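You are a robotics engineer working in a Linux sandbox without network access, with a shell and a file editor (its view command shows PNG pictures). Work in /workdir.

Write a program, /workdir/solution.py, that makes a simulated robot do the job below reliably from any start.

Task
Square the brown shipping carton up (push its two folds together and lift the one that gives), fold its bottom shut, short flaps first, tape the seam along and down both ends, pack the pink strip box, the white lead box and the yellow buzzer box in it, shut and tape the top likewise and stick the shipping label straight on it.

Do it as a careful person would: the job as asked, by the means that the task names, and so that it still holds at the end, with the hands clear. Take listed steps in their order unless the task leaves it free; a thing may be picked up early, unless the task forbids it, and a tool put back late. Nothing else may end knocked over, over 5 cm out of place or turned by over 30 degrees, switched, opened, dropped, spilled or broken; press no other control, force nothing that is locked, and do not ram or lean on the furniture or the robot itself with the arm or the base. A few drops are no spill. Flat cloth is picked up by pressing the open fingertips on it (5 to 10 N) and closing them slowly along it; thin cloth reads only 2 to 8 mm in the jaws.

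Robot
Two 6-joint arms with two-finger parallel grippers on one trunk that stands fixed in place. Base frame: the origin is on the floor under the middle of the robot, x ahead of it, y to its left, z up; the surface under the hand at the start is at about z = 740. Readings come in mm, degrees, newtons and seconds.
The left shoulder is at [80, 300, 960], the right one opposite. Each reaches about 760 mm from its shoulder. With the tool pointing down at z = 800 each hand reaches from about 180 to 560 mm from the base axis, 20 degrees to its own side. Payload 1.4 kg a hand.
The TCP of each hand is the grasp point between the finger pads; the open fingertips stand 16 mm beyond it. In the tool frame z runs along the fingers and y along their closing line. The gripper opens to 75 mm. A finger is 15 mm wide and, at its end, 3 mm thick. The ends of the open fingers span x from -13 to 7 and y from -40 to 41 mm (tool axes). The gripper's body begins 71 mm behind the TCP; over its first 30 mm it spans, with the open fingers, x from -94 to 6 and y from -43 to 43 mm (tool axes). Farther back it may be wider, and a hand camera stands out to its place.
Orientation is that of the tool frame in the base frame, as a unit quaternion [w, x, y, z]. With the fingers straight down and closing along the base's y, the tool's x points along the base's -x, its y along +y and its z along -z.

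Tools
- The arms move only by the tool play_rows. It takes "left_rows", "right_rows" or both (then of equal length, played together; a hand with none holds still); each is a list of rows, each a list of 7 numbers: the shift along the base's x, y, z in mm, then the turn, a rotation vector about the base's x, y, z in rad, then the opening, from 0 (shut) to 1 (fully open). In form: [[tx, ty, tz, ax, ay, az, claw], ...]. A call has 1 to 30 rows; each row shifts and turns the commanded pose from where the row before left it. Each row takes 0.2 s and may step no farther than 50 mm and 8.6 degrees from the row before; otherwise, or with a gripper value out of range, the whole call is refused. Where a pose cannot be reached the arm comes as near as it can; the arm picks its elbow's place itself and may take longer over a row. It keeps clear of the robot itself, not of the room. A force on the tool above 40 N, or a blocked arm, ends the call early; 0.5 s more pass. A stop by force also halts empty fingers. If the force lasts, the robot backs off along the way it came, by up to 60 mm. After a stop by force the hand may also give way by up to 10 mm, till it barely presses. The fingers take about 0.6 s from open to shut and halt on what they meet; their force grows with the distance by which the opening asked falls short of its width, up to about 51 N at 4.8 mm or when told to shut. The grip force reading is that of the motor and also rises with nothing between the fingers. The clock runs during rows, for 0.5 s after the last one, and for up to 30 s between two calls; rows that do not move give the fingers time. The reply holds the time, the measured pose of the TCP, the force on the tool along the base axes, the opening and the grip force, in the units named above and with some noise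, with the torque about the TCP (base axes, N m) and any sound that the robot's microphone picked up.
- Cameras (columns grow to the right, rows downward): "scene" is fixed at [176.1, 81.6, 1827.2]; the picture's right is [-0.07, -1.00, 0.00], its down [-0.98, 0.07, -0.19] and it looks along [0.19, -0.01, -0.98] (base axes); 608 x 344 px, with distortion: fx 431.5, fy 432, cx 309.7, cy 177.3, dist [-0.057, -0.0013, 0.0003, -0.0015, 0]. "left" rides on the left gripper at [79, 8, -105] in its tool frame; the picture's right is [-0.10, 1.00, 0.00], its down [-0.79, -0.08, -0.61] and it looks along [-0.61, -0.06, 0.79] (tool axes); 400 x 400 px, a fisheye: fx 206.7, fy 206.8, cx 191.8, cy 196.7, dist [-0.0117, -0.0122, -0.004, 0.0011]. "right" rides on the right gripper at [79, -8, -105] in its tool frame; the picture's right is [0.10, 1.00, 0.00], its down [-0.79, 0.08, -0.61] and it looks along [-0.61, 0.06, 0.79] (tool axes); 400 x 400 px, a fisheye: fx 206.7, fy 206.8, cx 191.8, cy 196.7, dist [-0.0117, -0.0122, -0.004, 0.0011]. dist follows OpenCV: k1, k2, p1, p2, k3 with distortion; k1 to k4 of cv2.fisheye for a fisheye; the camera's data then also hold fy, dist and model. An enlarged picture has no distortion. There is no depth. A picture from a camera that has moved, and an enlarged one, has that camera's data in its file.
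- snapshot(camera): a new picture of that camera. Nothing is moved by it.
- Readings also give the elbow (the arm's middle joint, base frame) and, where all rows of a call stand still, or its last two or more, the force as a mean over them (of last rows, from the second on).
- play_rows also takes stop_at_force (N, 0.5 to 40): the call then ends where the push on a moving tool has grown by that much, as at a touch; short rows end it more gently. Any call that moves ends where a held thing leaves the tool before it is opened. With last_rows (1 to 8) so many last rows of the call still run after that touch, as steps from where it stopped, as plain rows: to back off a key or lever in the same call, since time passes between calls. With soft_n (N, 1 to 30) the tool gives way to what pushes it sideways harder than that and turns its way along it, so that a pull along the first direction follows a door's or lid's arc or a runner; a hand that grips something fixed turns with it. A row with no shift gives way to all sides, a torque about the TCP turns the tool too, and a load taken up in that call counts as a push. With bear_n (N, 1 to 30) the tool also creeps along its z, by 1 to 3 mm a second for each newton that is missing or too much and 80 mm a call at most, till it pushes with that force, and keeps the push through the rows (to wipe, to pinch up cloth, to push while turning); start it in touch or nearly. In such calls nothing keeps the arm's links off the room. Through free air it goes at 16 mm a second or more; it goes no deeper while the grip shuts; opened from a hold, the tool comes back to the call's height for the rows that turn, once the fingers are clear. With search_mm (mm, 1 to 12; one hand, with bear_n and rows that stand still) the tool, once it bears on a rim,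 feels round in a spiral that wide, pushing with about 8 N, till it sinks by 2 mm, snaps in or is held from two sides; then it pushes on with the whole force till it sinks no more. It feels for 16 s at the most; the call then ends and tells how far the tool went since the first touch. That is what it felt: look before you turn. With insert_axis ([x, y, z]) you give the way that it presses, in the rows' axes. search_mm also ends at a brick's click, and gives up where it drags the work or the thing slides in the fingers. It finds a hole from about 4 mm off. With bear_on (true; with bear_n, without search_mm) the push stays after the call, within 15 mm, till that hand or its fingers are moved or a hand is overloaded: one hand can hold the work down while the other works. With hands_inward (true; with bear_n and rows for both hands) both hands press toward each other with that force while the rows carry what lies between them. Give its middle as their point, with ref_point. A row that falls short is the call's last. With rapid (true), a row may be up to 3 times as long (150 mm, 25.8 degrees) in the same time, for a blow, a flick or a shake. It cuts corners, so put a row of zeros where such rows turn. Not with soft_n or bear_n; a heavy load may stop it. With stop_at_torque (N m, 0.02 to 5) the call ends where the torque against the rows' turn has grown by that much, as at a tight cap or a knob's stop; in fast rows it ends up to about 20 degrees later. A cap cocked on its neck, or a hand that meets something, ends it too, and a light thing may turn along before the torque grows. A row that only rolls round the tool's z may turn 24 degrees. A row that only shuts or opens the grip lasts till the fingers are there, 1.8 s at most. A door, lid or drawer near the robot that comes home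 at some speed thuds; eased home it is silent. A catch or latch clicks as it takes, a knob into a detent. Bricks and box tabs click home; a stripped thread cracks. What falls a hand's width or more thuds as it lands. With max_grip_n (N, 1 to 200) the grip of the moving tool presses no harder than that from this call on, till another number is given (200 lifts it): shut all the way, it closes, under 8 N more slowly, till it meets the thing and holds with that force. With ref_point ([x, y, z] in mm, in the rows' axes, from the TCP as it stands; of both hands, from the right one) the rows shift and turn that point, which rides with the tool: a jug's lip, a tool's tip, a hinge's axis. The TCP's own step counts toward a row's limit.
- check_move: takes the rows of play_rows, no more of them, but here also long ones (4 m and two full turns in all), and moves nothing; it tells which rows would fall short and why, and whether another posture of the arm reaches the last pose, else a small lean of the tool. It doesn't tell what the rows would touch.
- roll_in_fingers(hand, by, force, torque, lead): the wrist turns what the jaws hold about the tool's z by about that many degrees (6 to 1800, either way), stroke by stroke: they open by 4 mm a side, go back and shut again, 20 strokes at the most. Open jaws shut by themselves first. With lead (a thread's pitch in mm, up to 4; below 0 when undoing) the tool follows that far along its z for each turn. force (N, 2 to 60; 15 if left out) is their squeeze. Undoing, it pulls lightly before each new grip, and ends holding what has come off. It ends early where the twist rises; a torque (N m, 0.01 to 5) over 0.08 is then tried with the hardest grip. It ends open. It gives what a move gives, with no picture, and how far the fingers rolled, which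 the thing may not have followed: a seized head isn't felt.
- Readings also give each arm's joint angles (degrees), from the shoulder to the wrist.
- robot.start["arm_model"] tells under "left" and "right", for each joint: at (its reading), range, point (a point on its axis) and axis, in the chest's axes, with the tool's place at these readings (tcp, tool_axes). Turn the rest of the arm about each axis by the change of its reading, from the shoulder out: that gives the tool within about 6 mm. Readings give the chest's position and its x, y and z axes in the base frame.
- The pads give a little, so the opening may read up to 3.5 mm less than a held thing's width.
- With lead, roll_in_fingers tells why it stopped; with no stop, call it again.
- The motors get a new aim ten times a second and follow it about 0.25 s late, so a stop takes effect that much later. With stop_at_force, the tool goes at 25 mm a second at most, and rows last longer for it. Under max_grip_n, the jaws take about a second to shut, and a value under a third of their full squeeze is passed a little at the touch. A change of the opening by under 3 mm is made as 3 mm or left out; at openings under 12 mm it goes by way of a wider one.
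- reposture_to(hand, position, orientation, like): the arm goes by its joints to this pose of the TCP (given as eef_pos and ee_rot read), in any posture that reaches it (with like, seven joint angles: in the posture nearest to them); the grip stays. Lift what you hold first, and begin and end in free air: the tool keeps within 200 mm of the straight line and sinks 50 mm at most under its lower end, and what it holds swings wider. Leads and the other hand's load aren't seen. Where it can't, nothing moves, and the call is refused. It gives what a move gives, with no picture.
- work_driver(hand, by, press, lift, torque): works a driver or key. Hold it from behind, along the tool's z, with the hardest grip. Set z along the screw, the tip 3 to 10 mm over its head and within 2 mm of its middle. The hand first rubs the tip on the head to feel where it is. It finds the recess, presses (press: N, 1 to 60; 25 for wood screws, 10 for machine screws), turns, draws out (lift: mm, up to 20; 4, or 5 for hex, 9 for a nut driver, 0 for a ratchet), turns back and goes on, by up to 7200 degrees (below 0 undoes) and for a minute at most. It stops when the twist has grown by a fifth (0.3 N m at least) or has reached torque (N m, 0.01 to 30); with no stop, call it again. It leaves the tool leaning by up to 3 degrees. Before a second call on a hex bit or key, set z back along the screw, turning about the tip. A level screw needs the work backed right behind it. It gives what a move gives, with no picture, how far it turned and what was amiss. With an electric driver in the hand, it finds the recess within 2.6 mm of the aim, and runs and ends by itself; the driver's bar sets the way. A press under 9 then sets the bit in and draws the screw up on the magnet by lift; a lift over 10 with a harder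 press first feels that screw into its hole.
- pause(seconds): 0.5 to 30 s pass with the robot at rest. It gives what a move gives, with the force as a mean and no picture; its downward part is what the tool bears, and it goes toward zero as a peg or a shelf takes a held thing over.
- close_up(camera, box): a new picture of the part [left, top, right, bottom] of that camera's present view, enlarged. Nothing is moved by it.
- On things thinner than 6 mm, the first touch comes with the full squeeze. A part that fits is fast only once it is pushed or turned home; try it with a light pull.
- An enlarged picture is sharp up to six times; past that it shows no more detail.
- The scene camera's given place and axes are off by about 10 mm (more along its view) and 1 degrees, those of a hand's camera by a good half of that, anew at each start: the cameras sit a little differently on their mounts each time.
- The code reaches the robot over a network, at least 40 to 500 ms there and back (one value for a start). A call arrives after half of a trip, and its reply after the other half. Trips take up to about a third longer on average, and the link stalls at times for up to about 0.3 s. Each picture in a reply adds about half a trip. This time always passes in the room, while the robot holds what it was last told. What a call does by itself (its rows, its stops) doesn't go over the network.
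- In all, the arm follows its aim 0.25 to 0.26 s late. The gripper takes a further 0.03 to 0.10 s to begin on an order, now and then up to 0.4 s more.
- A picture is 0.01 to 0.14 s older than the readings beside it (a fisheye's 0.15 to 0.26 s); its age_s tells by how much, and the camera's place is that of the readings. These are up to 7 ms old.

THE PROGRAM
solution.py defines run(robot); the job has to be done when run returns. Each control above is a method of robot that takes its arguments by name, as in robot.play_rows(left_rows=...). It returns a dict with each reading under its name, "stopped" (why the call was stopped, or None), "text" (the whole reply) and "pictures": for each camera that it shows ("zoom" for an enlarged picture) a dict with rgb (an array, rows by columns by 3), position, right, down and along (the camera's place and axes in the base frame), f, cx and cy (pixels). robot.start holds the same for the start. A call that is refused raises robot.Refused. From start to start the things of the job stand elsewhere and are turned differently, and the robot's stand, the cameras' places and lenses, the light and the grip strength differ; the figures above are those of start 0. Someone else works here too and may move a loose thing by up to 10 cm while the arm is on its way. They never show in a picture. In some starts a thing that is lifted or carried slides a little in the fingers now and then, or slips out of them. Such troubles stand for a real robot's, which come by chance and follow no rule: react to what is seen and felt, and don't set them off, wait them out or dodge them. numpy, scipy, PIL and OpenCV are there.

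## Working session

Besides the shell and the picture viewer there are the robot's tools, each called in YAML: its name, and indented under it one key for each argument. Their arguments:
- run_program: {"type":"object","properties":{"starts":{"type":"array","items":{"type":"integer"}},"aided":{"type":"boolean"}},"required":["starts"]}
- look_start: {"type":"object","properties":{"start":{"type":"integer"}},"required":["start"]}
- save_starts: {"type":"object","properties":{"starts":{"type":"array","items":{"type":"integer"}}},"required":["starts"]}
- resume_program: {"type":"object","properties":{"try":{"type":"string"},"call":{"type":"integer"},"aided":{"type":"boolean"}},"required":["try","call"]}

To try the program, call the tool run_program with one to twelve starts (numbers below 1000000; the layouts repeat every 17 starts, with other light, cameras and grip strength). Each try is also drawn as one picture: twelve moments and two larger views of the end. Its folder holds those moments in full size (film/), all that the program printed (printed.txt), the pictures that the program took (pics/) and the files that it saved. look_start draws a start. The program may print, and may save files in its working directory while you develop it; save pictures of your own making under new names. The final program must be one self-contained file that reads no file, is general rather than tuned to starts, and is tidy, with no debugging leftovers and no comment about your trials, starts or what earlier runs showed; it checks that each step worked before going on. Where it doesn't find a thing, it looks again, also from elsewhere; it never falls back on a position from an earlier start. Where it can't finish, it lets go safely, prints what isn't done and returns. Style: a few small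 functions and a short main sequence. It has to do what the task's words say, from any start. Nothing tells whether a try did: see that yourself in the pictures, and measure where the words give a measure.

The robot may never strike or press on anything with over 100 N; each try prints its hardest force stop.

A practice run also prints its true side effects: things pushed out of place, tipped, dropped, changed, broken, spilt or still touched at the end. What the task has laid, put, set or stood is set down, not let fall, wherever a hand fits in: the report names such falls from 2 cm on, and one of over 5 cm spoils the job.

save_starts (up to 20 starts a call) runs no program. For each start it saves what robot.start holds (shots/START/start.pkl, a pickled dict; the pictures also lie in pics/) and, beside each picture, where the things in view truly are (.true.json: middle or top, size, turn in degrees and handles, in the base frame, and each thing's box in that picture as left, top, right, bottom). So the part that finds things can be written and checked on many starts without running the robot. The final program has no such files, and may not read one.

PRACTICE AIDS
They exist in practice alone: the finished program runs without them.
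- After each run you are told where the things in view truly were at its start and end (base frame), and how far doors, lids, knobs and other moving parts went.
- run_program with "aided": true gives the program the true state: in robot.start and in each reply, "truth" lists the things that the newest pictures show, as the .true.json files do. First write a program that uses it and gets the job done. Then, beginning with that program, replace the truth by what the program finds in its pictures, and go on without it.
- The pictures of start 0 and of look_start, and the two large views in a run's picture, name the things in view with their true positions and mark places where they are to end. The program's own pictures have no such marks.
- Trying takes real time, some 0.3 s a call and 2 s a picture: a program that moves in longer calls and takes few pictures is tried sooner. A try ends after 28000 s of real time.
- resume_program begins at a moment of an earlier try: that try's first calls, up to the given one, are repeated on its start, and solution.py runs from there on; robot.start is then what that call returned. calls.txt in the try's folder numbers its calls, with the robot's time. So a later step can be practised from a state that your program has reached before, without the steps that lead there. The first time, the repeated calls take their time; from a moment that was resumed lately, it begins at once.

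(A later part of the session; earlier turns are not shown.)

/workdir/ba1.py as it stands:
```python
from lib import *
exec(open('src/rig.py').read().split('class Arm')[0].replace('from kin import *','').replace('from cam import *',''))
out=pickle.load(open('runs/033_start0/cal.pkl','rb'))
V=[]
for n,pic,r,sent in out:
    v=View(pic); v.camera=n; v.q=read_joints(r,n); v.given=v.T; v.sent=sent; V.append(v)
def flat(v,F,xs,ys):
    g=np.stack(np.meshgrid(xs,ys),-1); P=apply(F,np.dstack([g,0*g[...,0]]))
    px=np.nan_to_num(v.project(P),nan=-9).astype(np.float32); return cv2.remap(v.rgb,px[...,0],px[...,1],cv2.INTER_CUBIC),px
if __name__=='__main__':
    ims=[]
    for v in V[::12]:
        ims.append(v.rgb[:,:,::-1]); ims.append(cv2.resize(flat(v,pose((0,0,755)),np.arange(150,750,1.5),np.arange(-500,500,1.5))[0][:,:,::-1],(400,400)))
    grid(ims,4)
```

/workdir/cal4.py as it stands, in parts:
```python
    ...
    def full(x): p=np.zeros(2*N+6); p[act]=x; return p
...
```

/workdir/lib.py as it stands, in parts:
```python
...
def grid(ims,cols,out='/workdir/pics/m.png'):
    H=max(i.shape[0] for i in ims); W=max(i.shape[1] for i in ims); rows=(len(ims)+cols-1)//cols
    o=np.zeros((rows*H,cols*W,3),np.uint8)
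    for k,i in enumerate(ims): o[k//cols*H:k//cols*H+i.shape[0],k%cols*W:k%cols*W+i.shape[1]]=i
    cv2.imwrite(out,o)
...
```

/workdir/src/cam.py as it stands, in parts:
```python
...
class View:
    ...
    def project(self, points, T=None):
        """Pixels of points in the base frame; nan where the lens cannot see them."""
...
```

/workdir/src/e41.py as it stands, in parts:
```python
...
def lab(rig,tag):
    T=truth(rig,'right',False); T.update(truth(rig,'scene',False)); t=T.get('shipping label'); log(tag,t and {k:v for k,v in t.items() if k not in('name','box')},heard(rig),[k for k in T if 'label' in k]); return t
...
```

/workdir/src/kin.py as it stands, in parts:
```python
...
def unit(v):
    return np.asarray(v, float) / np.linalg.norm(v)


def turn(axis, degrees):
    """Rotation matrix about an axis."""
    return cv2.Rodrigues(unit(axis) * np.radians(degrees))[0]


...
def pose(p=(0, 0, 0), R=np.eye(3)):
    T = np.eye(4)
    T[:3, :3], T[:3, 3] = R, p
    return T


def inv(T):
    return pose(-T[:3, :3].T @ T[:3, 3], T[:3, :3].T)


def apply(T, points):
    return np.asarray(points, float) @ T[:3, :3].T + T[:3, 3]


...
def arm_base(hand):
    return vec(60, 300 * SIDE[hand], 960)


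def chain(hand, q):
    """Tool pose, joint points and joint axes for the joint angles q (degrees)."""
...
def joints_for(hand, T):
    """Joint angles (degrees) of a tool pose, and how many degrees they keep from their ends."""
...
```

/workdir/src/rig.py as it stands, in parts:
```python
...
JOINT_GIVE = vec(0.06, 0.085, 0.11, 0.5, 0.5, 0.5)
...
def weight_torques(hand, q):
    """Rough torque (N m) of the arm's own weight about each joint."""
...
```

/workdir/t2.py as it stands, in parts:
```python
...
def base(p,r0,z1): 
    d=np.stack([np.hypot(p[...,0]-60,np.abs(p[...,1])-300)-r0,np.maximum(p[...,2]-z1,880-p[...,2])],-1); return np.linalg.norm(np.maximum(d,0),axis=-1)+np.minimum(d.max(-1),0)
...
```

View /workdir/pics/m.png

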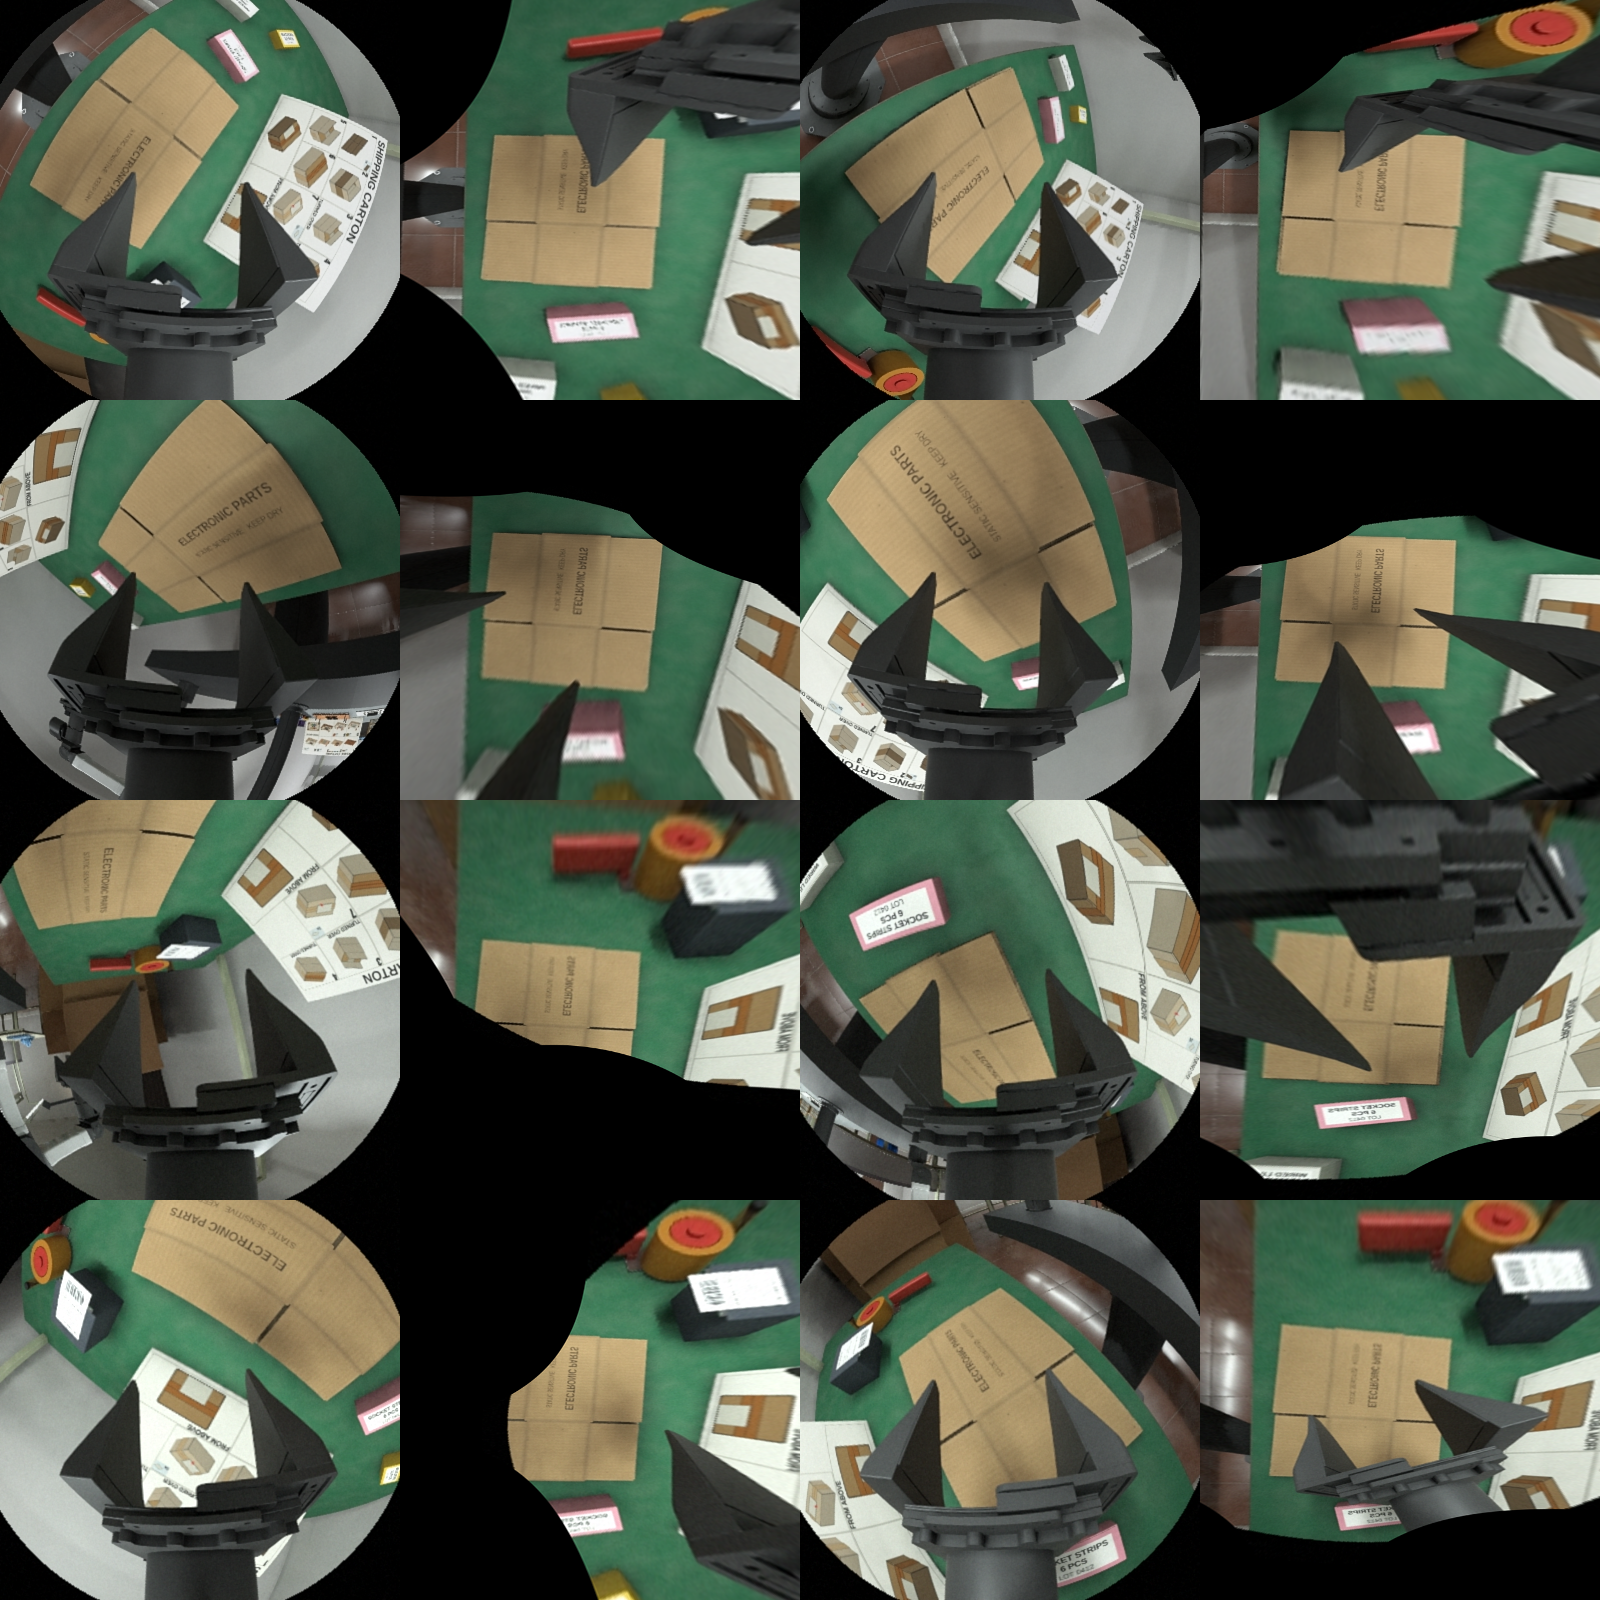

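```bash
cd /workdir; cat > ba2.py <<'E'
from ba1 import *
import time
from scipy.sparse.csgraph import connected_components
from scipy.sparse import coo_matrix
PLANES=[(pose((450,0,755),turn(Z,-90)),(620,300)),(pose((690,0,873),turn(Z,-90)@turn(X,60)),(480,240))]
def hand_hull(w):
    f=[(7,0,16),(-13,0,16),(7,4,16),(-13,4,16),(7,34,-58),(7,0,-62),(-80,0,-62),(-80,34,-58)]
    return [np.array([(x,s*(y+w/2),z) for x,y,z in f],float) for s in (1,-1)]+[np.array([(x,y,z) for x in (8,-94) for y in (-66,66) for z in (-60,-110)],float)]
def own_mask(v,w=75):
    m=np.zeros(v.rgb.shape[:2],np.uint8); T=chain(v.camera,v.q)[0]
    for H in hand_hull(w):
        P=np.vstack([a+(H-a)*s for a in H for s in (0,.25,.5)]); px=v.project(apply(T,P),v.given); px=px[np.isfinite(px).all(1)]
        cv2.fillConvexPoly(m,cv2.convexHull(px.round().astype(np.int32)),1)
    yy,xx=np.indices(m.shape); m[np.hypot(xx-v.c[0],yy-v.c[1])>208]=1; m[330:]=1
    return cv2.dilate(m,np.ones((7,7),np.uint8))
sift=cv2.SIFT_create(contrastThreshold=0.02)
def features(v,F,half,step=1.5):
    xs,ys=[np.arange(-h,h,step) for h in half]; im,px=flat(v,F,xs,ys)
    ok=cv2.remap(1-own_mask(v),px[...,0],px[...,1],cv2.INTER_NEAREST)
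    P=apply(F,np.dstack([*np.meshgrid(xs,ys),np.zeros(ok.shape)]))-v.T[:3,3]; d=np.linalg.norm(P,axis=2)
    ok=cv2.erode(ok*((-P@F[:3,2])/d**2*v.f[0]>0.17).astype(np.uint8),np.ones((11,11),np.uint8),borderValue=0)
    g=cv2.cvtColor(im,cv2.COLOR_RGB2GRAY); kp=sift.detect(g,ok); kp=list({(round(k.pt[0]),round(k.pt[1]),round(k.size)):k for k in kp if k.size<12}.values())
    for k in kp: k.angle=0
    if not kp: return np.zeros((0,3)),np.zeros((0,128),np.float32)
    kp,des=sift.compute(g,kp); p=(np.array([k.pt for k in kp])-.25)*step-half
    return apply(F,np.c_[p,0*p[:,0]]),des
def tracks(V):
    obs=[];n=0;I=[];J=[]
    for F,half in PLANES:
        Fs=[features(v,F,half) for v in V]; base=np.cumsum([n]+[len(p) for p,_ in Fs]); n=base[-1]
        for k,(v,(p,_)) in enumerate(zip(V,Fs)):
            d=apply(inv(v.T),p); obs.append(np.c_[np.full(len(p),k),d/np.linalg.norm(d,axis=1,keepdims=True)])
        for i in range(len(V)):
            for j in range(i):
                (p,a),(q,b)=Fs[i],Fs[j]
                if len(p)<3 or len(q)<3: continue
                D=np.sqrt(np.maximum((a*a).sum(1)[:,None]+(b*b).sum(1)-2*a@b.T,0))+1e3*(np.linalg.norm(p[:,None]-q,axis=2)>130)
                k=D.argmin(1); s=np.partition(D,1,axis=1); good=(s[:,0]<.65*s[:,1])&(s[:,0]<200)&(D.argmin(0)[k]==np.arange(len(p)))
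                I+=list(base[i]+np.flatnonzero(good)); J+=list(base[j]+k[good])
    return np.vstack(obs),np.array(I),np.array(J)
if __name__=='__main__':
    t=time.time(); obs,I,J=tracks(V); print(len(obs),len(I),time.time()-t); pickle.dump((obs,I,J),open('ba.pkl','wb'))
    ims=[]
    for k in range(0,len(V),12):
        v=V[k]; im=v.rgb[:,:,::-1].copy(); im[own_mask(v)>0,2]+=60; used=np.zeros(len(obs),bool); used[I]=used[J]=True
        for p in v.project(obs[(obs[:,0]==k)&used,1:],np.eye(4)): cv2.circle(im,tuple(p.round().astype(int)),2,(255,0,255),-1)
        ims.append(im)
    grid(ims,4)
E
python3 ba2.py
```

```text
35982 120104 26.131729125976562
```

View /workdir/pics/m.png

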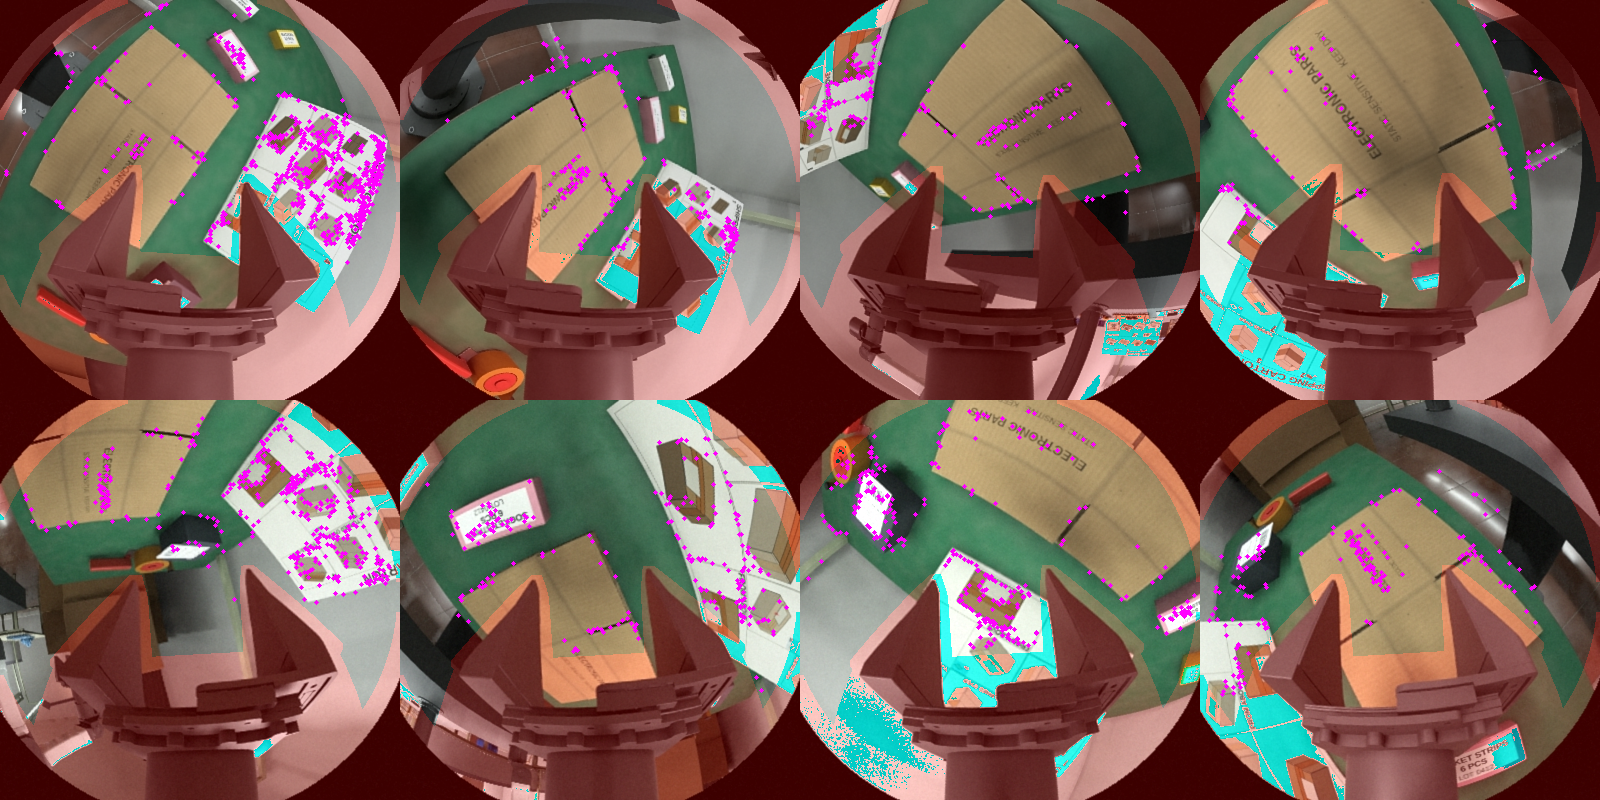

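```bash
cd /workdir; sed -i 's/contrastThreshold=0.02)/contrastThreshold=0.02,edgeThreshold=6)/' ba2.py; python3 ba2.py; cat > ba3.py <<'E'
from ba2 import *
import kin
obs,I,J=pickle.load(open('ba.pkl','rb')); K=obs[:,0].astype(int); D=obs[:,1:]
def delta(x): return pose(x[:3],cv2.Rodrigues(np.radians(x[3:6]))[0])
for v in V: v.M=inv(chain(v.camera,v.q)[0])@v.given; v.tau=weight_torques(v.camera,v.q); v.dq=joints_for(v.camera,v.sent)[0]-v.q
NAMES='o m g b f s c B L'.split(); N=6*10
def tool_of(h,q0,p,tau=None,dq=0):
    tau=weight_torques(h,q0) if tau is None else tau
    q=q0+p[:6]+(JOINT_GIVE+p[18:24])*tau+p[24:30]*np.tanh(tau/.05)+p[30:36]*np.sign(dq)+p[36:42]*np.sin(np.radians(q0))+p[42:48]*np.cos(np.radians(q0))
    T,P,A=chain(h,q); B=pose(arm_base(h)); T=T.copy()
    T[:3,3]+=p[54]*unit(P[2]-P[1])+p[55]*unit(P[3]-P[2])+p[56]*unit(P[4]-P[3])+p[57]*A[1]
    return B@delta(p[48:54])@inv(B)@T
def cams(p): return np.array([tool_of(v.camera,v.q,pp,v.tau,v.dq)@v.M@delta(pp[6:12]) for v in V for pp in [p[:N] if v.camera=='left' else p[N:]]])
def world(T,k): return T[K[k],:3,3],np.einsum('nij,nj->ni',T[K[k],:3,:3],D[k])
def epi(T,I,J):
    (c,a),(d,b)=world(T,I),world(T,J); t=d-c; t/=np.linalg.norm(t,axis=1,keepdims=True); n1,n2=np.cross(t,a),np.cross(t,b)
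    return 207*(n1*b).sum(1)/np.sqrt((n1*n1).sum(1)+(n2*n2).sum(1)+1e-4)
def tri(T,k,lab,w):
    c,a=world(T,k); P=(np.eye(3)-a[:,:,None]*a[:,None])*w[:,None,None]; n=lab.max()+1
    S=coo_matrix((np.ones(len(k)),(lab,np.arange(len(k))))).tocsr(); Xs=np.linalg.solve((S@P.reshape(-1,9)).reshape(-1,3,3)+1e-12*np.eye(3),(S@np.einsum('nij,nj->ni',P,c))[...,None])[...,0]
    e=Xs[lab]-c; r=np.linalg.norm(e,axis=1); return 207*(e/r[:,None]-a),r,Xs
PRI=np.tile(np.r_[[3]*6,[3]*3,[.6]*3,[1]*6,[.3]*6,[.5]*6,[.5]*6,[1]*12,[3]*3,[1]*3,[3]*6],2)
def active(mode): return np.tile(np.r_[np.ones(12),np.zeros(6),['g' in mode]*6,['b' in mode]*6,['f' in mode]*6,['s' in mode]*12,['B' in mode]*6,['L' in mode]*4,0,0],2)>0
def gn(f,p,act,its,scale):
    for _ in range(its):
        r=f(p); Jm=np.stack([(f(p+1e-3*e)-r)/1e-3 for e in np.eye(len(p))[act]],1); w=1/(1+(r/scale)**2)/scale**2*.2
        H=Jm.T@(Jm*w[:,None])+np.diag(PRI[act]**-2.); p=p.copy(); p[act]-=np.linalg.solve(H,Jm.T@(w*r)+p[act]/PRI[act]**2)
    return p,H
def first(I,J):
    p=np.zeros(2*N); s=slice(None,None,max(1,len(I)//6000))
    for sc in (8,3,1): p,_=gn(lambda p:epi(cams(p),I[s],J[s]),p,active(''),2,sc)
    return p
def link(p,I,J,lim=1.2):
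    g=np.abs(epi(cams(p),I,J))<lim; n,lab=connected_components(coo_matrix((np.ones(g.sum()),(I[g],J[g])),shape=(len(K),)*2),directed=False)
    k=np.arange(len(K)); w=np.ones(len(k))/300**2
    for lim in (30,8,4,2.5,2):
        ok=np.bincount(lab)[lab]>=3; k,w=k[ok],w[ok]; lab=np.unique(lab[ok],return_inverse=True)[1]
        for _ in range(2): e,r,Xs=tri(cams(p),k,lab,w); e=np.linalg.norm(e,axis=1); w=1/r**2/(1+(3*e/lim)**2)
        ok=(e<lim)&(r<900); k,lab,w=k[ok],lab[ok],w[ok]
    ok=np.bincount(lab)[lab]>=3; return k[ok],np.unique(lab[ok],return_inverse=True)[1],w[ok]
if __name__=='__main__':
    p0=first(I,J); print(p0[:12],p0[N:N+12]); k,lab,w=link(p0,I,J); print(len(k),lab.max())
    for mode in sys.argv[1:]:
        p,H=gn(lambda p:tri(cams(p),k,lab,w)[0].ravel(),p0,active(mode),2,.6); e,r,Xs=tri(cams(p),k,lab,w)
        print(mode,'rms %.3f'%np.sqrt((e**2).sum(1).mean()),'view means',np.std([e[K[k]==i].mean(0) for i in range(len(V)) if (K[k]==i).sum()>20]).round(3))
        for a in (p[:N],p[N:]): a=a.reshape(-1,6); print(a[np.abs(a).sum(1)>0])
        big=np.bincount(lab)>=8; C=apply(inv(pose((392,86,740),turn(Z,-87))),Xs[big]); on=(C[:,0]>50)&(C[:,0]<250)&(np.abs(C[:,1])<45)&(np.abs(C[:,2])<30); lb=np.linalg.norm(Xs[big]-(613,-229,815),axis=1)<45; pk=np.linalg.norm(Xs[big]-(420,270,776),axis=1)<30
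        print('text',np.median(C[on],0),on.sum(),'label z',np.median(Xs[big][lb,2]),'pink z',np.median(Xs[big][pk,2])); pickle.dump(p,open('p_%s.pkl'%mode,'wb'))
E
time python3 ba3.py - g gb gf gL gB gs
```

```text
25248 92221 21.964765787124634
[-2.15 -0.92 -0.51 -3.11 -0.63  0.22 -0.11  1.23  5.03  0.2   0.36  0.29] [-2.58 -0.54 -0.1   2.56  0.16  0.66  2.65 -1.03  1.5  -0.22 -0.33 -0.49]
12273 1228
- rms 0.869 view means 0.357
[[-2.15 -0.96 -0.42 -3.13 -0.63  0.31]
 [-0.27  1.75  5.33  0.29  0.41  0.2 ]]
[[-2.55 -0.47 -0.14  2.58  0.15  0.63]
 [ 2.69 -1.39  1.23 -0.28 -0.34 -0.47]]
text [147.11   8.55  13.15] 81 label z 813.2410839649378 pink z 777.3068574052346
g rms 0.803 view means 0.316
[[-2.15 -1.32  0.19 -3.06 -0.71  0.24]
 [-0.08  1.44  4.94  0.26  0.35  0.19]
 [ 0.    0.02 -0.09 -0.07  0.23  0.04]]
[[-2.56 -0.5   0.28  2.71  0.23  0.55]
 [ 2.77 -1.13  0.62 -0.3  -0.37 -0.45]
 [ 0.   -0.01 -0.06 -0.2   0.1   0.53]]
text [149.1    7.45  13.16] 82 label z 813.3754997648452 pink z 777.4354493813009
gb rms 0.782 view means 0.3
[[-2.14 -0.98  0.11 -3.1  -0.7   0.21]
 [-0.06  1.41  4.91  0.25  0.35  0.19]
 [ 0.    0.01 -0.09 -0.14  0.12 -0.  ]
 [ 0.   -0.03  0.    0.06  0.03  0.04]]
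[[-2.58 -0.14  0.28  2.58  0.28  0.55]
 [ 2.74 -1.44  0.82 -0.31 -0.37 -0.45]
 [ 0.   -0.03 -0.07 -0.35  0.27  0.11]
 [ 0.   -0.    0.01  0.16 -0.03  0.07]]
text [148.91   7.57  11.97] 82 label z 811.6096481628952 pink z 776.0214351176598
gf rms 0.696 view means 0.239
[[-2.08 -1.18  0.2  -3.08 -0.75  0.15]
 [ 0.07  1.44  4.69  0.19  0.32  0.24]
 [ 0.    0.02 -0.09 -0.09  0.26 -0.06]
 [-0.06 -0.03  0.    0.   -0.   -0.07]]
[[-2.44 -0.53  0.32  2.73  0.17  0.54]
 [ 2.86 -1.54  1.21 -0.3  -0.38 -0.41]
 [ 0.    0.   -0.1  -0.08  0.27  0.26]
 [-0.05 -0.07  0.   -0.01  0.01 -0.08]]
text [148.52   7.58  12.78] 82 label z 812.1807385466357 pink z 776.730413818086
gL rms 0.802 view means 0.317
[[-2.14 -1.48  0.35 -3.1  -0.71  0.23]
 [-0.03  1.78  4.63  0.25  0.35  0.18]
 [ 0.    0.02 -0.1   0.01  0.11  0.04]
 [-0.27 -0.43  1.   -0.27  0.    0.  ]]
[[-2.52 -0.53  0.36  2.69  0.22  0.54]
 [ 2.74 -1.02  0.56 -0.31 -0.38 -0.44]
 [ 0.   -0.01 -0.07 -0.17  0.06  0.52]
 [ 0.23 -0.27  0.43  0.26  0.    0.  ]]
text [148.82   7.08  13.23] 82 label z 813.5888203680518 pink z 777.3959246299362
gB rms 0.798 view means 0.314
[[-1.91 -1.7   0.3  -3.09 -0.69  0.27]
 [-0.08  1.33  4.88  0.26  0.36  0.17]
 [ 0.    0.02 -0.09 -0.06  0.11 -0.21]
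 [ 0.23 -0.08  0.2   0.1   0.08 -0.21]]
[[-2.28 -0.34  0.22  2.7   0.23  0.54]
 [ 2.82 -1.1   0.61 -0.29 -0.39 -0.44]
 [ 0.   -0.01 -0.06 -0.21  0.12  0.52]
 [-0.23  0.08 -0.2  -0.09 -0.36 -0.25]]
text [147.47   8.3   14.25] 81 label z 815.29190754101 pink z 778.117999250914
gs rms 0.772 view means 0.297
[[-2.4  -0.65 -0.15 -3.3  -0.68  0.18]
 [ 0.04  1.51  5.03  0.22  0.32  0.2 ]
 [ 0.   -0.02 -0.06 -0.07  0.28 -0.12]
 [-0.34  0.05 -0.33  0.12 -0.    0.  ]
 [-0.08  0.37  0.15  0.2  -0.09  0.12]]
[[-3.25 -0.46  0.93  1.93  0.22  0.64]
 [ 2.59 -1.07  0.97 -0.3  -0.31 -0.51]
 [ 0.   -0.1  -0.09  0.03  0.23  0.51]
 [ 0.17  0.65 -0.28  0.32 -0.03  0.01]
 [ 0.48  0.61  0.23  0.36  0.04 -0.07]]
text [150.66   7.65  11.77] 82 label z 811.1987957601124 pink z 776.1641437646574
real	0m11.743s
user	0m13.686s
sys	0m0.210s
```

```bash
cd /workdir; ls; ls src; wc -l src/*.py; ls runs | tail -20
```

```text
b.sh
ba.pkl
ba1.py
ba2.py
ba3.py
build.py
cal3.py
cal4.py
calfit.py
calfit2.py
layouts.py
lib.py
mont.py
off.py
p_-.pkl
p_g.pkl
p_gB.pkl
p_gL.pkl
p_gb.pkl
p_gf.pkl
p_gs.pkl
pics
runs
shots
show.sh
solution.py
src
start0
t1.py
t10.py
t11.py
t12.py
t13.py
t14.py
t15.py
t16.py
t17.py
t18.py
t19.py
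t2.py
t3.py
t4.py
t5.py
t6.py
t7.py
t8.py
t9.py
cage.py
cam.py
carry.py
dev.py
e10.py
e11.py
e12.py
e13.py
e14.py
e15.py
e16.py
e17.py
e18.py
e19.py
e20.py
e21.py
e22.py
e23.py
e24.py
e25.py
e26.py
e27.py
e28.py
e29.py
e30.py
e31.py
e32.py
e33.py
e34.py
e35.py
e36.py
e37.py
e38.py
e39.py
e40.py
e41.py
e8.py
e9.py
exp1.py
exp2.py
exp3.py
exp4.py
exp5.py
exp6.py
exp7.py
fold.py
fold2.py
fold3.py
gun.py
kin.py
pack.py
plan.py
rig.py
sq.py
stand.py
tape.py
tip.py
   25 src/cage.py
   46 src/cam.py
   40 src/carry.py
   92 src/dev.py
   15 src/e10.py
   18 src/e11.py
   23 src/e12.py
   16 src/e13.py
    5 src/e14.py
   11 src/e15.py
   16 src/e16.py
   13 src/e17.py
   15 src/e18.py
    8 src/e19.py
    7 src/e20.py
    6 src/e21.py
    3 src/e22.py
    8 src/e23.py
   15 src/e24.py
    9 src/e25.py
    9 src/e26.py
    8 src/e27.py
   11 src/e28.py
    6 src/e29.py
    9 src/e30.py
   14 src/e31.py
    7 src/e32.py
   18 src/e33.py
    7 src/e34.py
    9 src/e35.py
   12 src/e36.py
    8 src/e37.py
   26 src/e38.py
   20 src/e39.py
   17 src/e40.py
   30 src/e41.py
   20 src/e8.py
   10 src/e9.py
   39 src/exp1.py
   21 src/exp2.py
   12 src/exp3.py
   22 src/exp4.py
    2 src/exp5.py
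   15 src/exp6.py
   24 src/exp7.py
   31 src/fold.py
   50 src/fold2.py
   29 src/fold3.py
   19 src/gun.py
  118 src/kin.py
   21 src/pack.py
   63 src/plan.py
  216 src/rig.py
   18 src/sq.py
   19 src/stand.py
   68 src/tape.py
   46 src/tip.py
 1465 total
077_start0
078_start0
079_start0
080_start0
081_start0
082_start0
083_start0
084_start0
085_start0
086_start0
087_start0
088_start0
089_start0
090_start0
091_start0
092_start0
093_start0
094_start0
095_start0
096_start0
```

```bash
cd /workdir; cat src/kin.py src/cam.py src/plan.py
```

```text
import re
import numpy as np
import cv2
from scipy.optimize import least_squares
from scipy.spatial.transform import Rotation

X, Y, Z = np.eye(3)
SIDE = {'left': 1, 'right': -1}
DOWN = np.diag([-1.0, 1.0, -1.0])
JOINT_LOW = np.array([-140, -88, 16, -88, -88, -118.0])
JOINT_HIGH = np.array([140, 118, 175, 88, 88, 118.0])
WRIST_IN_TOOL = np.array([-44.0, 0.0, -166.3])
UPPER_ARM, FOREARM, FOREARM_BEND, WRIST_LINK = 264.0, 252.25, np.radians(13.77), 74.0


def vec(*values):
    return np.array(values, float)


def unit(v):
    return np.asarray(v, float) / np.linalg.norm(v)


def turn(axis, degrees):
    """Rotation matrix about an axis."""
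    return cv2.Rodrigues(unit(axis) * np.radians(degrees))[0]


def rotvec(R):
    return Rotation.from_matrix(R).as_rotvec()


def pose(p=(0, 0, 0), R=np.eye(3)):
    T = np.eye(4)
    T[:3, :3], T[:3, 3] = R, p
    return T


def inv(T):
    return pose(-T[:3, :3].T @ T[:3, 3], T[:3, :3].T)


def apply(T, points):
    return np.asarray(points, float) @ T[:3, :3].T + T[:3, 3]


def shifted(T, by):
    return pose(T[:3, 3] + by, T[:3, :3])


def about(point, axis, degrees):
    """Motion that turns about a line through a point."""
    R = turn(axis, degrees)
    return pose(point - R @ point, R)


def axes(z, x=None, y=None):
    """Tool orientation from the finger direction z and roughly one more axis."""
    z = unit(z)
    y = unit(np.cross(z, x)) if y is None else unit(y - z * np.dot(y, z))
    return np.column_stack([np.cross(y, z), y, z])


def blend(A, B, s):
    R = cv2.Rodrigues(s * rotvec(B[:3, :3] @ A[:3, :3].T))[0] @ A[:3, :3]
    return pose(A[:3, 3] + s * (B[:3, 3] - A[:3, 3]), R)


def gap(A, B):
    """Distance in mm and angle in degrees between two poses."""
    return np.linalg.norm(A[:3, 3] - B[:3, 3]), np.degrees(np.linalg.norm(rotvec(B[:3, :3] @ A[:3, :3].T)))


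def arm_base(hand):
    return vec(60, 300 * SIDE[hand], 960)


def chain(hand, q):
    """Tool pose, joint points and joint axes for the joint angles q (degrees)."""
    slew = turn(Z, q[0])
    out, across = slew @ X, slew @ Y
    lean = np.radians([q[1], q[1] + q[2], q[1] + q[2] + q[3]]) - [0, FOREARM_BEND, 0]
    points = [arm_base(hand), arm_base(hand) + 20 * out]
    for length, a in zip((UPPER_ARM, FOREARM, WRIST_LINK), lean):
        points.append(points[-1] + length * (np.sin(a) * out + np.cos(a) * Z))
    pitched = slew @ turn(Y, q[1] + q[2] + q[3] - 180)
    R = pitched @ turn(X, q[4]) @ DOWN @ turn(Z, q[5])
    T = pose(points[-1] - R @ WRIST_IN_TOOL, R)
    return T, np.array(points + points[-1:]), np.array([Z, across, across, across, pitched @ X, R[:, 2]])


def joints_for(hand, T):
    """Joint angles (degrees) of a tool pose, and how many degrees they keep from their ends."""
    R = T[:3, :3]
    wrist = apply(T, WRIST_IN_TOOL) - arm_base(hand)
    slew = np.arctan2(wrist[1], wrist[0])
    out, across = vec(np.cos(slew), np.sin(slew), 0), vec(-np.sin(slew), np.cos(slew), 0)
    swing = np.arcsin(np.clip(R[:, 2] @ across, -1, 1))
    pitch = np.arctan2(R[:, 2] @ out, R[2, 2]) % (2 * np.pi)
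    r, z = wrist @ out - 20 - WRIST_LINK * np.sin(pitch), wrist[2] - WRIST_LINK * np.cos(pitch)
    c = (r * r + z * z - UPPER_ARM ** 2 - FOREARM ** 2) / (2 * UPPER_ARM * FOREARM)
    bend = np.arccos(np.clip(c, -1, 1))
    shoulder = np.arctan2(r, z) - np.arctan2(FOREARM * np.sin(bend), UPPER_ARM + FOREARM * np.cos(bend))
    elbow = bend + FOREARM_BEND
    hinge = -np.cos(pitch) * out + np.sin(pitch) * Z
    roll = np.arctan2(hinge @ R[:, 1], -hinge @ R[:, 0])
    q = np.degrees([slew, shoulder, elbow, pitch - shoulder - elbow, swing, roll])
    return q, min((q - JOINT_LOW).min(), (JOINT_HIGH - q).min()) - 100 * max(0.0, c - 1)


def read_pose(reply, hand):
    w, x, y, z = reply[hand + '_ee_rot']
    return pose(reply[hand + '_eef_pos'], Rotation.from_quat([x, y, z, w]).as_matrix())


def read_joints(reply, hand):
    a, s = reply[hand + '_joint angles'], SIDE[hand]
    return vec(-s * a[0], a[1], a[3], a[4], s * (a[5] - 90), -s * a[6])
from kin import *


class View:
    """A picture with its lens and its pose T (camera to base frame)."""

    def __init__(self, picture):
        self.rgb = np.ascontiguousarray(picture['rgb'])
        u, _, vt = np.linalg.svd(np.column_stack([picture[k] for k in ('right', 'down', 'along')]))
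        self.T = pose(picture['position'], u @ vt)
        self.f = vec(picture['f'], picture.get('fy', picture['f']))
        self.c = vec(picture['cx'], picture['cy'])
        self.model, self.dist = picture.get('model'), np.asarray(picture.get('dist', []), float)

    def project(self, points, T=None):
        """Pixels of points in the base frame; nan where the lens cannot see them."""
        p = apply(inv(self.T if T is None else T), points)
        side = np.maximum(np.hypot(p[..., 0], p[..., 1]), 1e-9)
        angle, k = np.arctan2(side, p[..., 2]), self.dist
        if self.model == 'fisheye':
            a = angle ** 2
            r = angle * (1 + a * (k[0] + a * (k[1] + a * (k[2] + a * k[3]))))
            xy = p[..., :2] * np.where(angle < 1.25, r / side, np.nan)[..., None]
        else:
            xy = p[..., :2] / np.where(angle < 1.05, p[..., 2], np.nan)[..., None]
            if len(k):
                x, y = xy[..., 0], xy[..., 1]
                a = x * x + y * y
                g = 1 + a * (k[0] + a * (k[1] + a * k[4]))
                xy = np.stack([x * g + 2 * k[2] * x * y + k[3] * (a + 2 * x * x),
                               y * g + 2 * k[3] * x * y + k[2] * (a + 2 * y * y)], -1)
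        return xy * self.f + self.c

    def rays(self, pixels):
        """Unit directions in the base frame through these pixels."""
        px = np.asarray(pixels, float).reshape(-1, 1, 2)
        K = np.array([[self.f[0], 0, self.c[0]], [0, self.f[1], self.c[1]], [0, 0, 1]])
        undo = cv2.fisheye.undistortPoints if self.model == 'fisheye' else cv2.undistortPoints
        xy = undo(px, K, self.dist if len(self.dist) else np.zeros(5)).reshape(-1, 2)
        d = np.column_stack([xy, np.ones(len(xy))]) @ self.T[:3, :3].T
        return d / np.linalg.norm(d, axis=1, keepdims=True)

    def on_level(self, pixels, z):
        """Where the rays through these pixels meet the height z."""
        d = self.rays(pixels)
        return self.T[:3, 3] + d * ((z - self.T[2, 3]) / d[:, 2])[:, None]
from kin import *

TABLE = 740.0
FIXED = [(pose((0, 0, TABLE - 200)), (2000, 2000, 200)), (pose((0, 0, 672)), (160, 430, 200)),
         (pose((60, 300, 900)), (62, 62, 85)), (pose((60, -300, 900)), (62, 62, 85))]


def balls(hand, q, width, held=()):
    """Spheres (x, y, z, radius) that cover the hand, the forearm and what the hand holds."""
    T, points, _ = chain(hand, q)
    finger = [(-3, 2, 9, 8), (-7, 6, -12, 13), (-10, 12, -38, 17), (-38, 10, -45, 15), (-10, 24, -72, 20), (-72, 16, -72, 20)]
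    own = [(x, s * (y + width / 2), z, r) for x, y, z, r in finger for s in (1, -1)]
    own += [(-20, 0, -98, 36), (-66, 0, -98, 34), (79, 8 * SIDE[hand], -105, 22), (38, 0, -118, 14), (-44, 0, -135, 36)]
    own = np.array(own + list(held), float)
    own[:, :3] = apply(T, own[:, :3])
    arm = [np.r_[points[4], 40]] + [np.r_[points[3] + s * (points[2] - points[3]), 40] for s in (0, 0.25, 0.5, 0.75, 1)]
    return np.vstack([own, arm])


def clearance(spheres, blocks, others=None):
    """Least distance of spheres from blocks (pose, half sizes) and from other spheres."""
    least = np.inf
    for T, half in blocks:
        d = np.abs((spheres[:, :3] - T[:3, 3]) @ T[:3, :3]) - half
        least = min(least, (np.linalg.norm(d.clip(0), axis=1) + d.max(1).clip(None, 0) - spheres[:, 3]).min())
    if others is not None:
        apart = np.linalg.norm(spheres[:, None, :3] - others[:, :3], axis=2) - spheres[:, 3:] - others[:, 3]
        least = min(least, apart.min() - 10)
    return least


def plan_path(start, goal, shape, room, want=22.0):
    """Joint angles from start to goal that keep shape(q) clear by room(spheres), with as few bends as needed."""
    ends = [(shape(q), room(shape(q))) for q in (start, goal)]

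    def steps(a, b):
        return np.linspace(a, b, int(np.abs(b - a).max() / 3) + 2)[1:]

    def slack(way, floor):
        least = 0.0
        for q in way[np.argsort(np.arange(len(way)) * 0.618 % 1)]:
            s = shape(q)
            need = min([want] + [free - 2 + 0.12 * np.abs(s - end).max() for end, free in ends])
            least = min(least, room(s) - need)
            if least <= floor:
                break
        return least
    random = np.random.default_rng(0)
    high = vec((start[0] + goal[0]) / 2, -5, 80, 50, 0, (start[5] + goal[5]) / 2)
    best, score = None, -np.inf
    for k in range(500):
        shares = [(), (0.5,), (0.15, 0.85)][min(k, 1 + k % 2)]
        lift, wide = random.uniform(0, min(1, 0.15 + k / 60)), min(35, 4 + k / 6)
        vias = [start + s * (goal - start) for s in shares]
        vias = [np.clip(q + lift * (high - q) + random.normal(0, wide, 6) * (1, .6, .8, 1, 1, 1), JOINT_LOW + 6, JOINT_HIGH - 6) for q in vias]
        corners = [start] + vias + [goal]
        way = np.vstack([steps(a, b) for a, b in zip(corners, corners[1:])])
        free = slack(way, score)
        if free > score:
            best, score = way, free
        if score >= 0:
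            break
    return best, score
```

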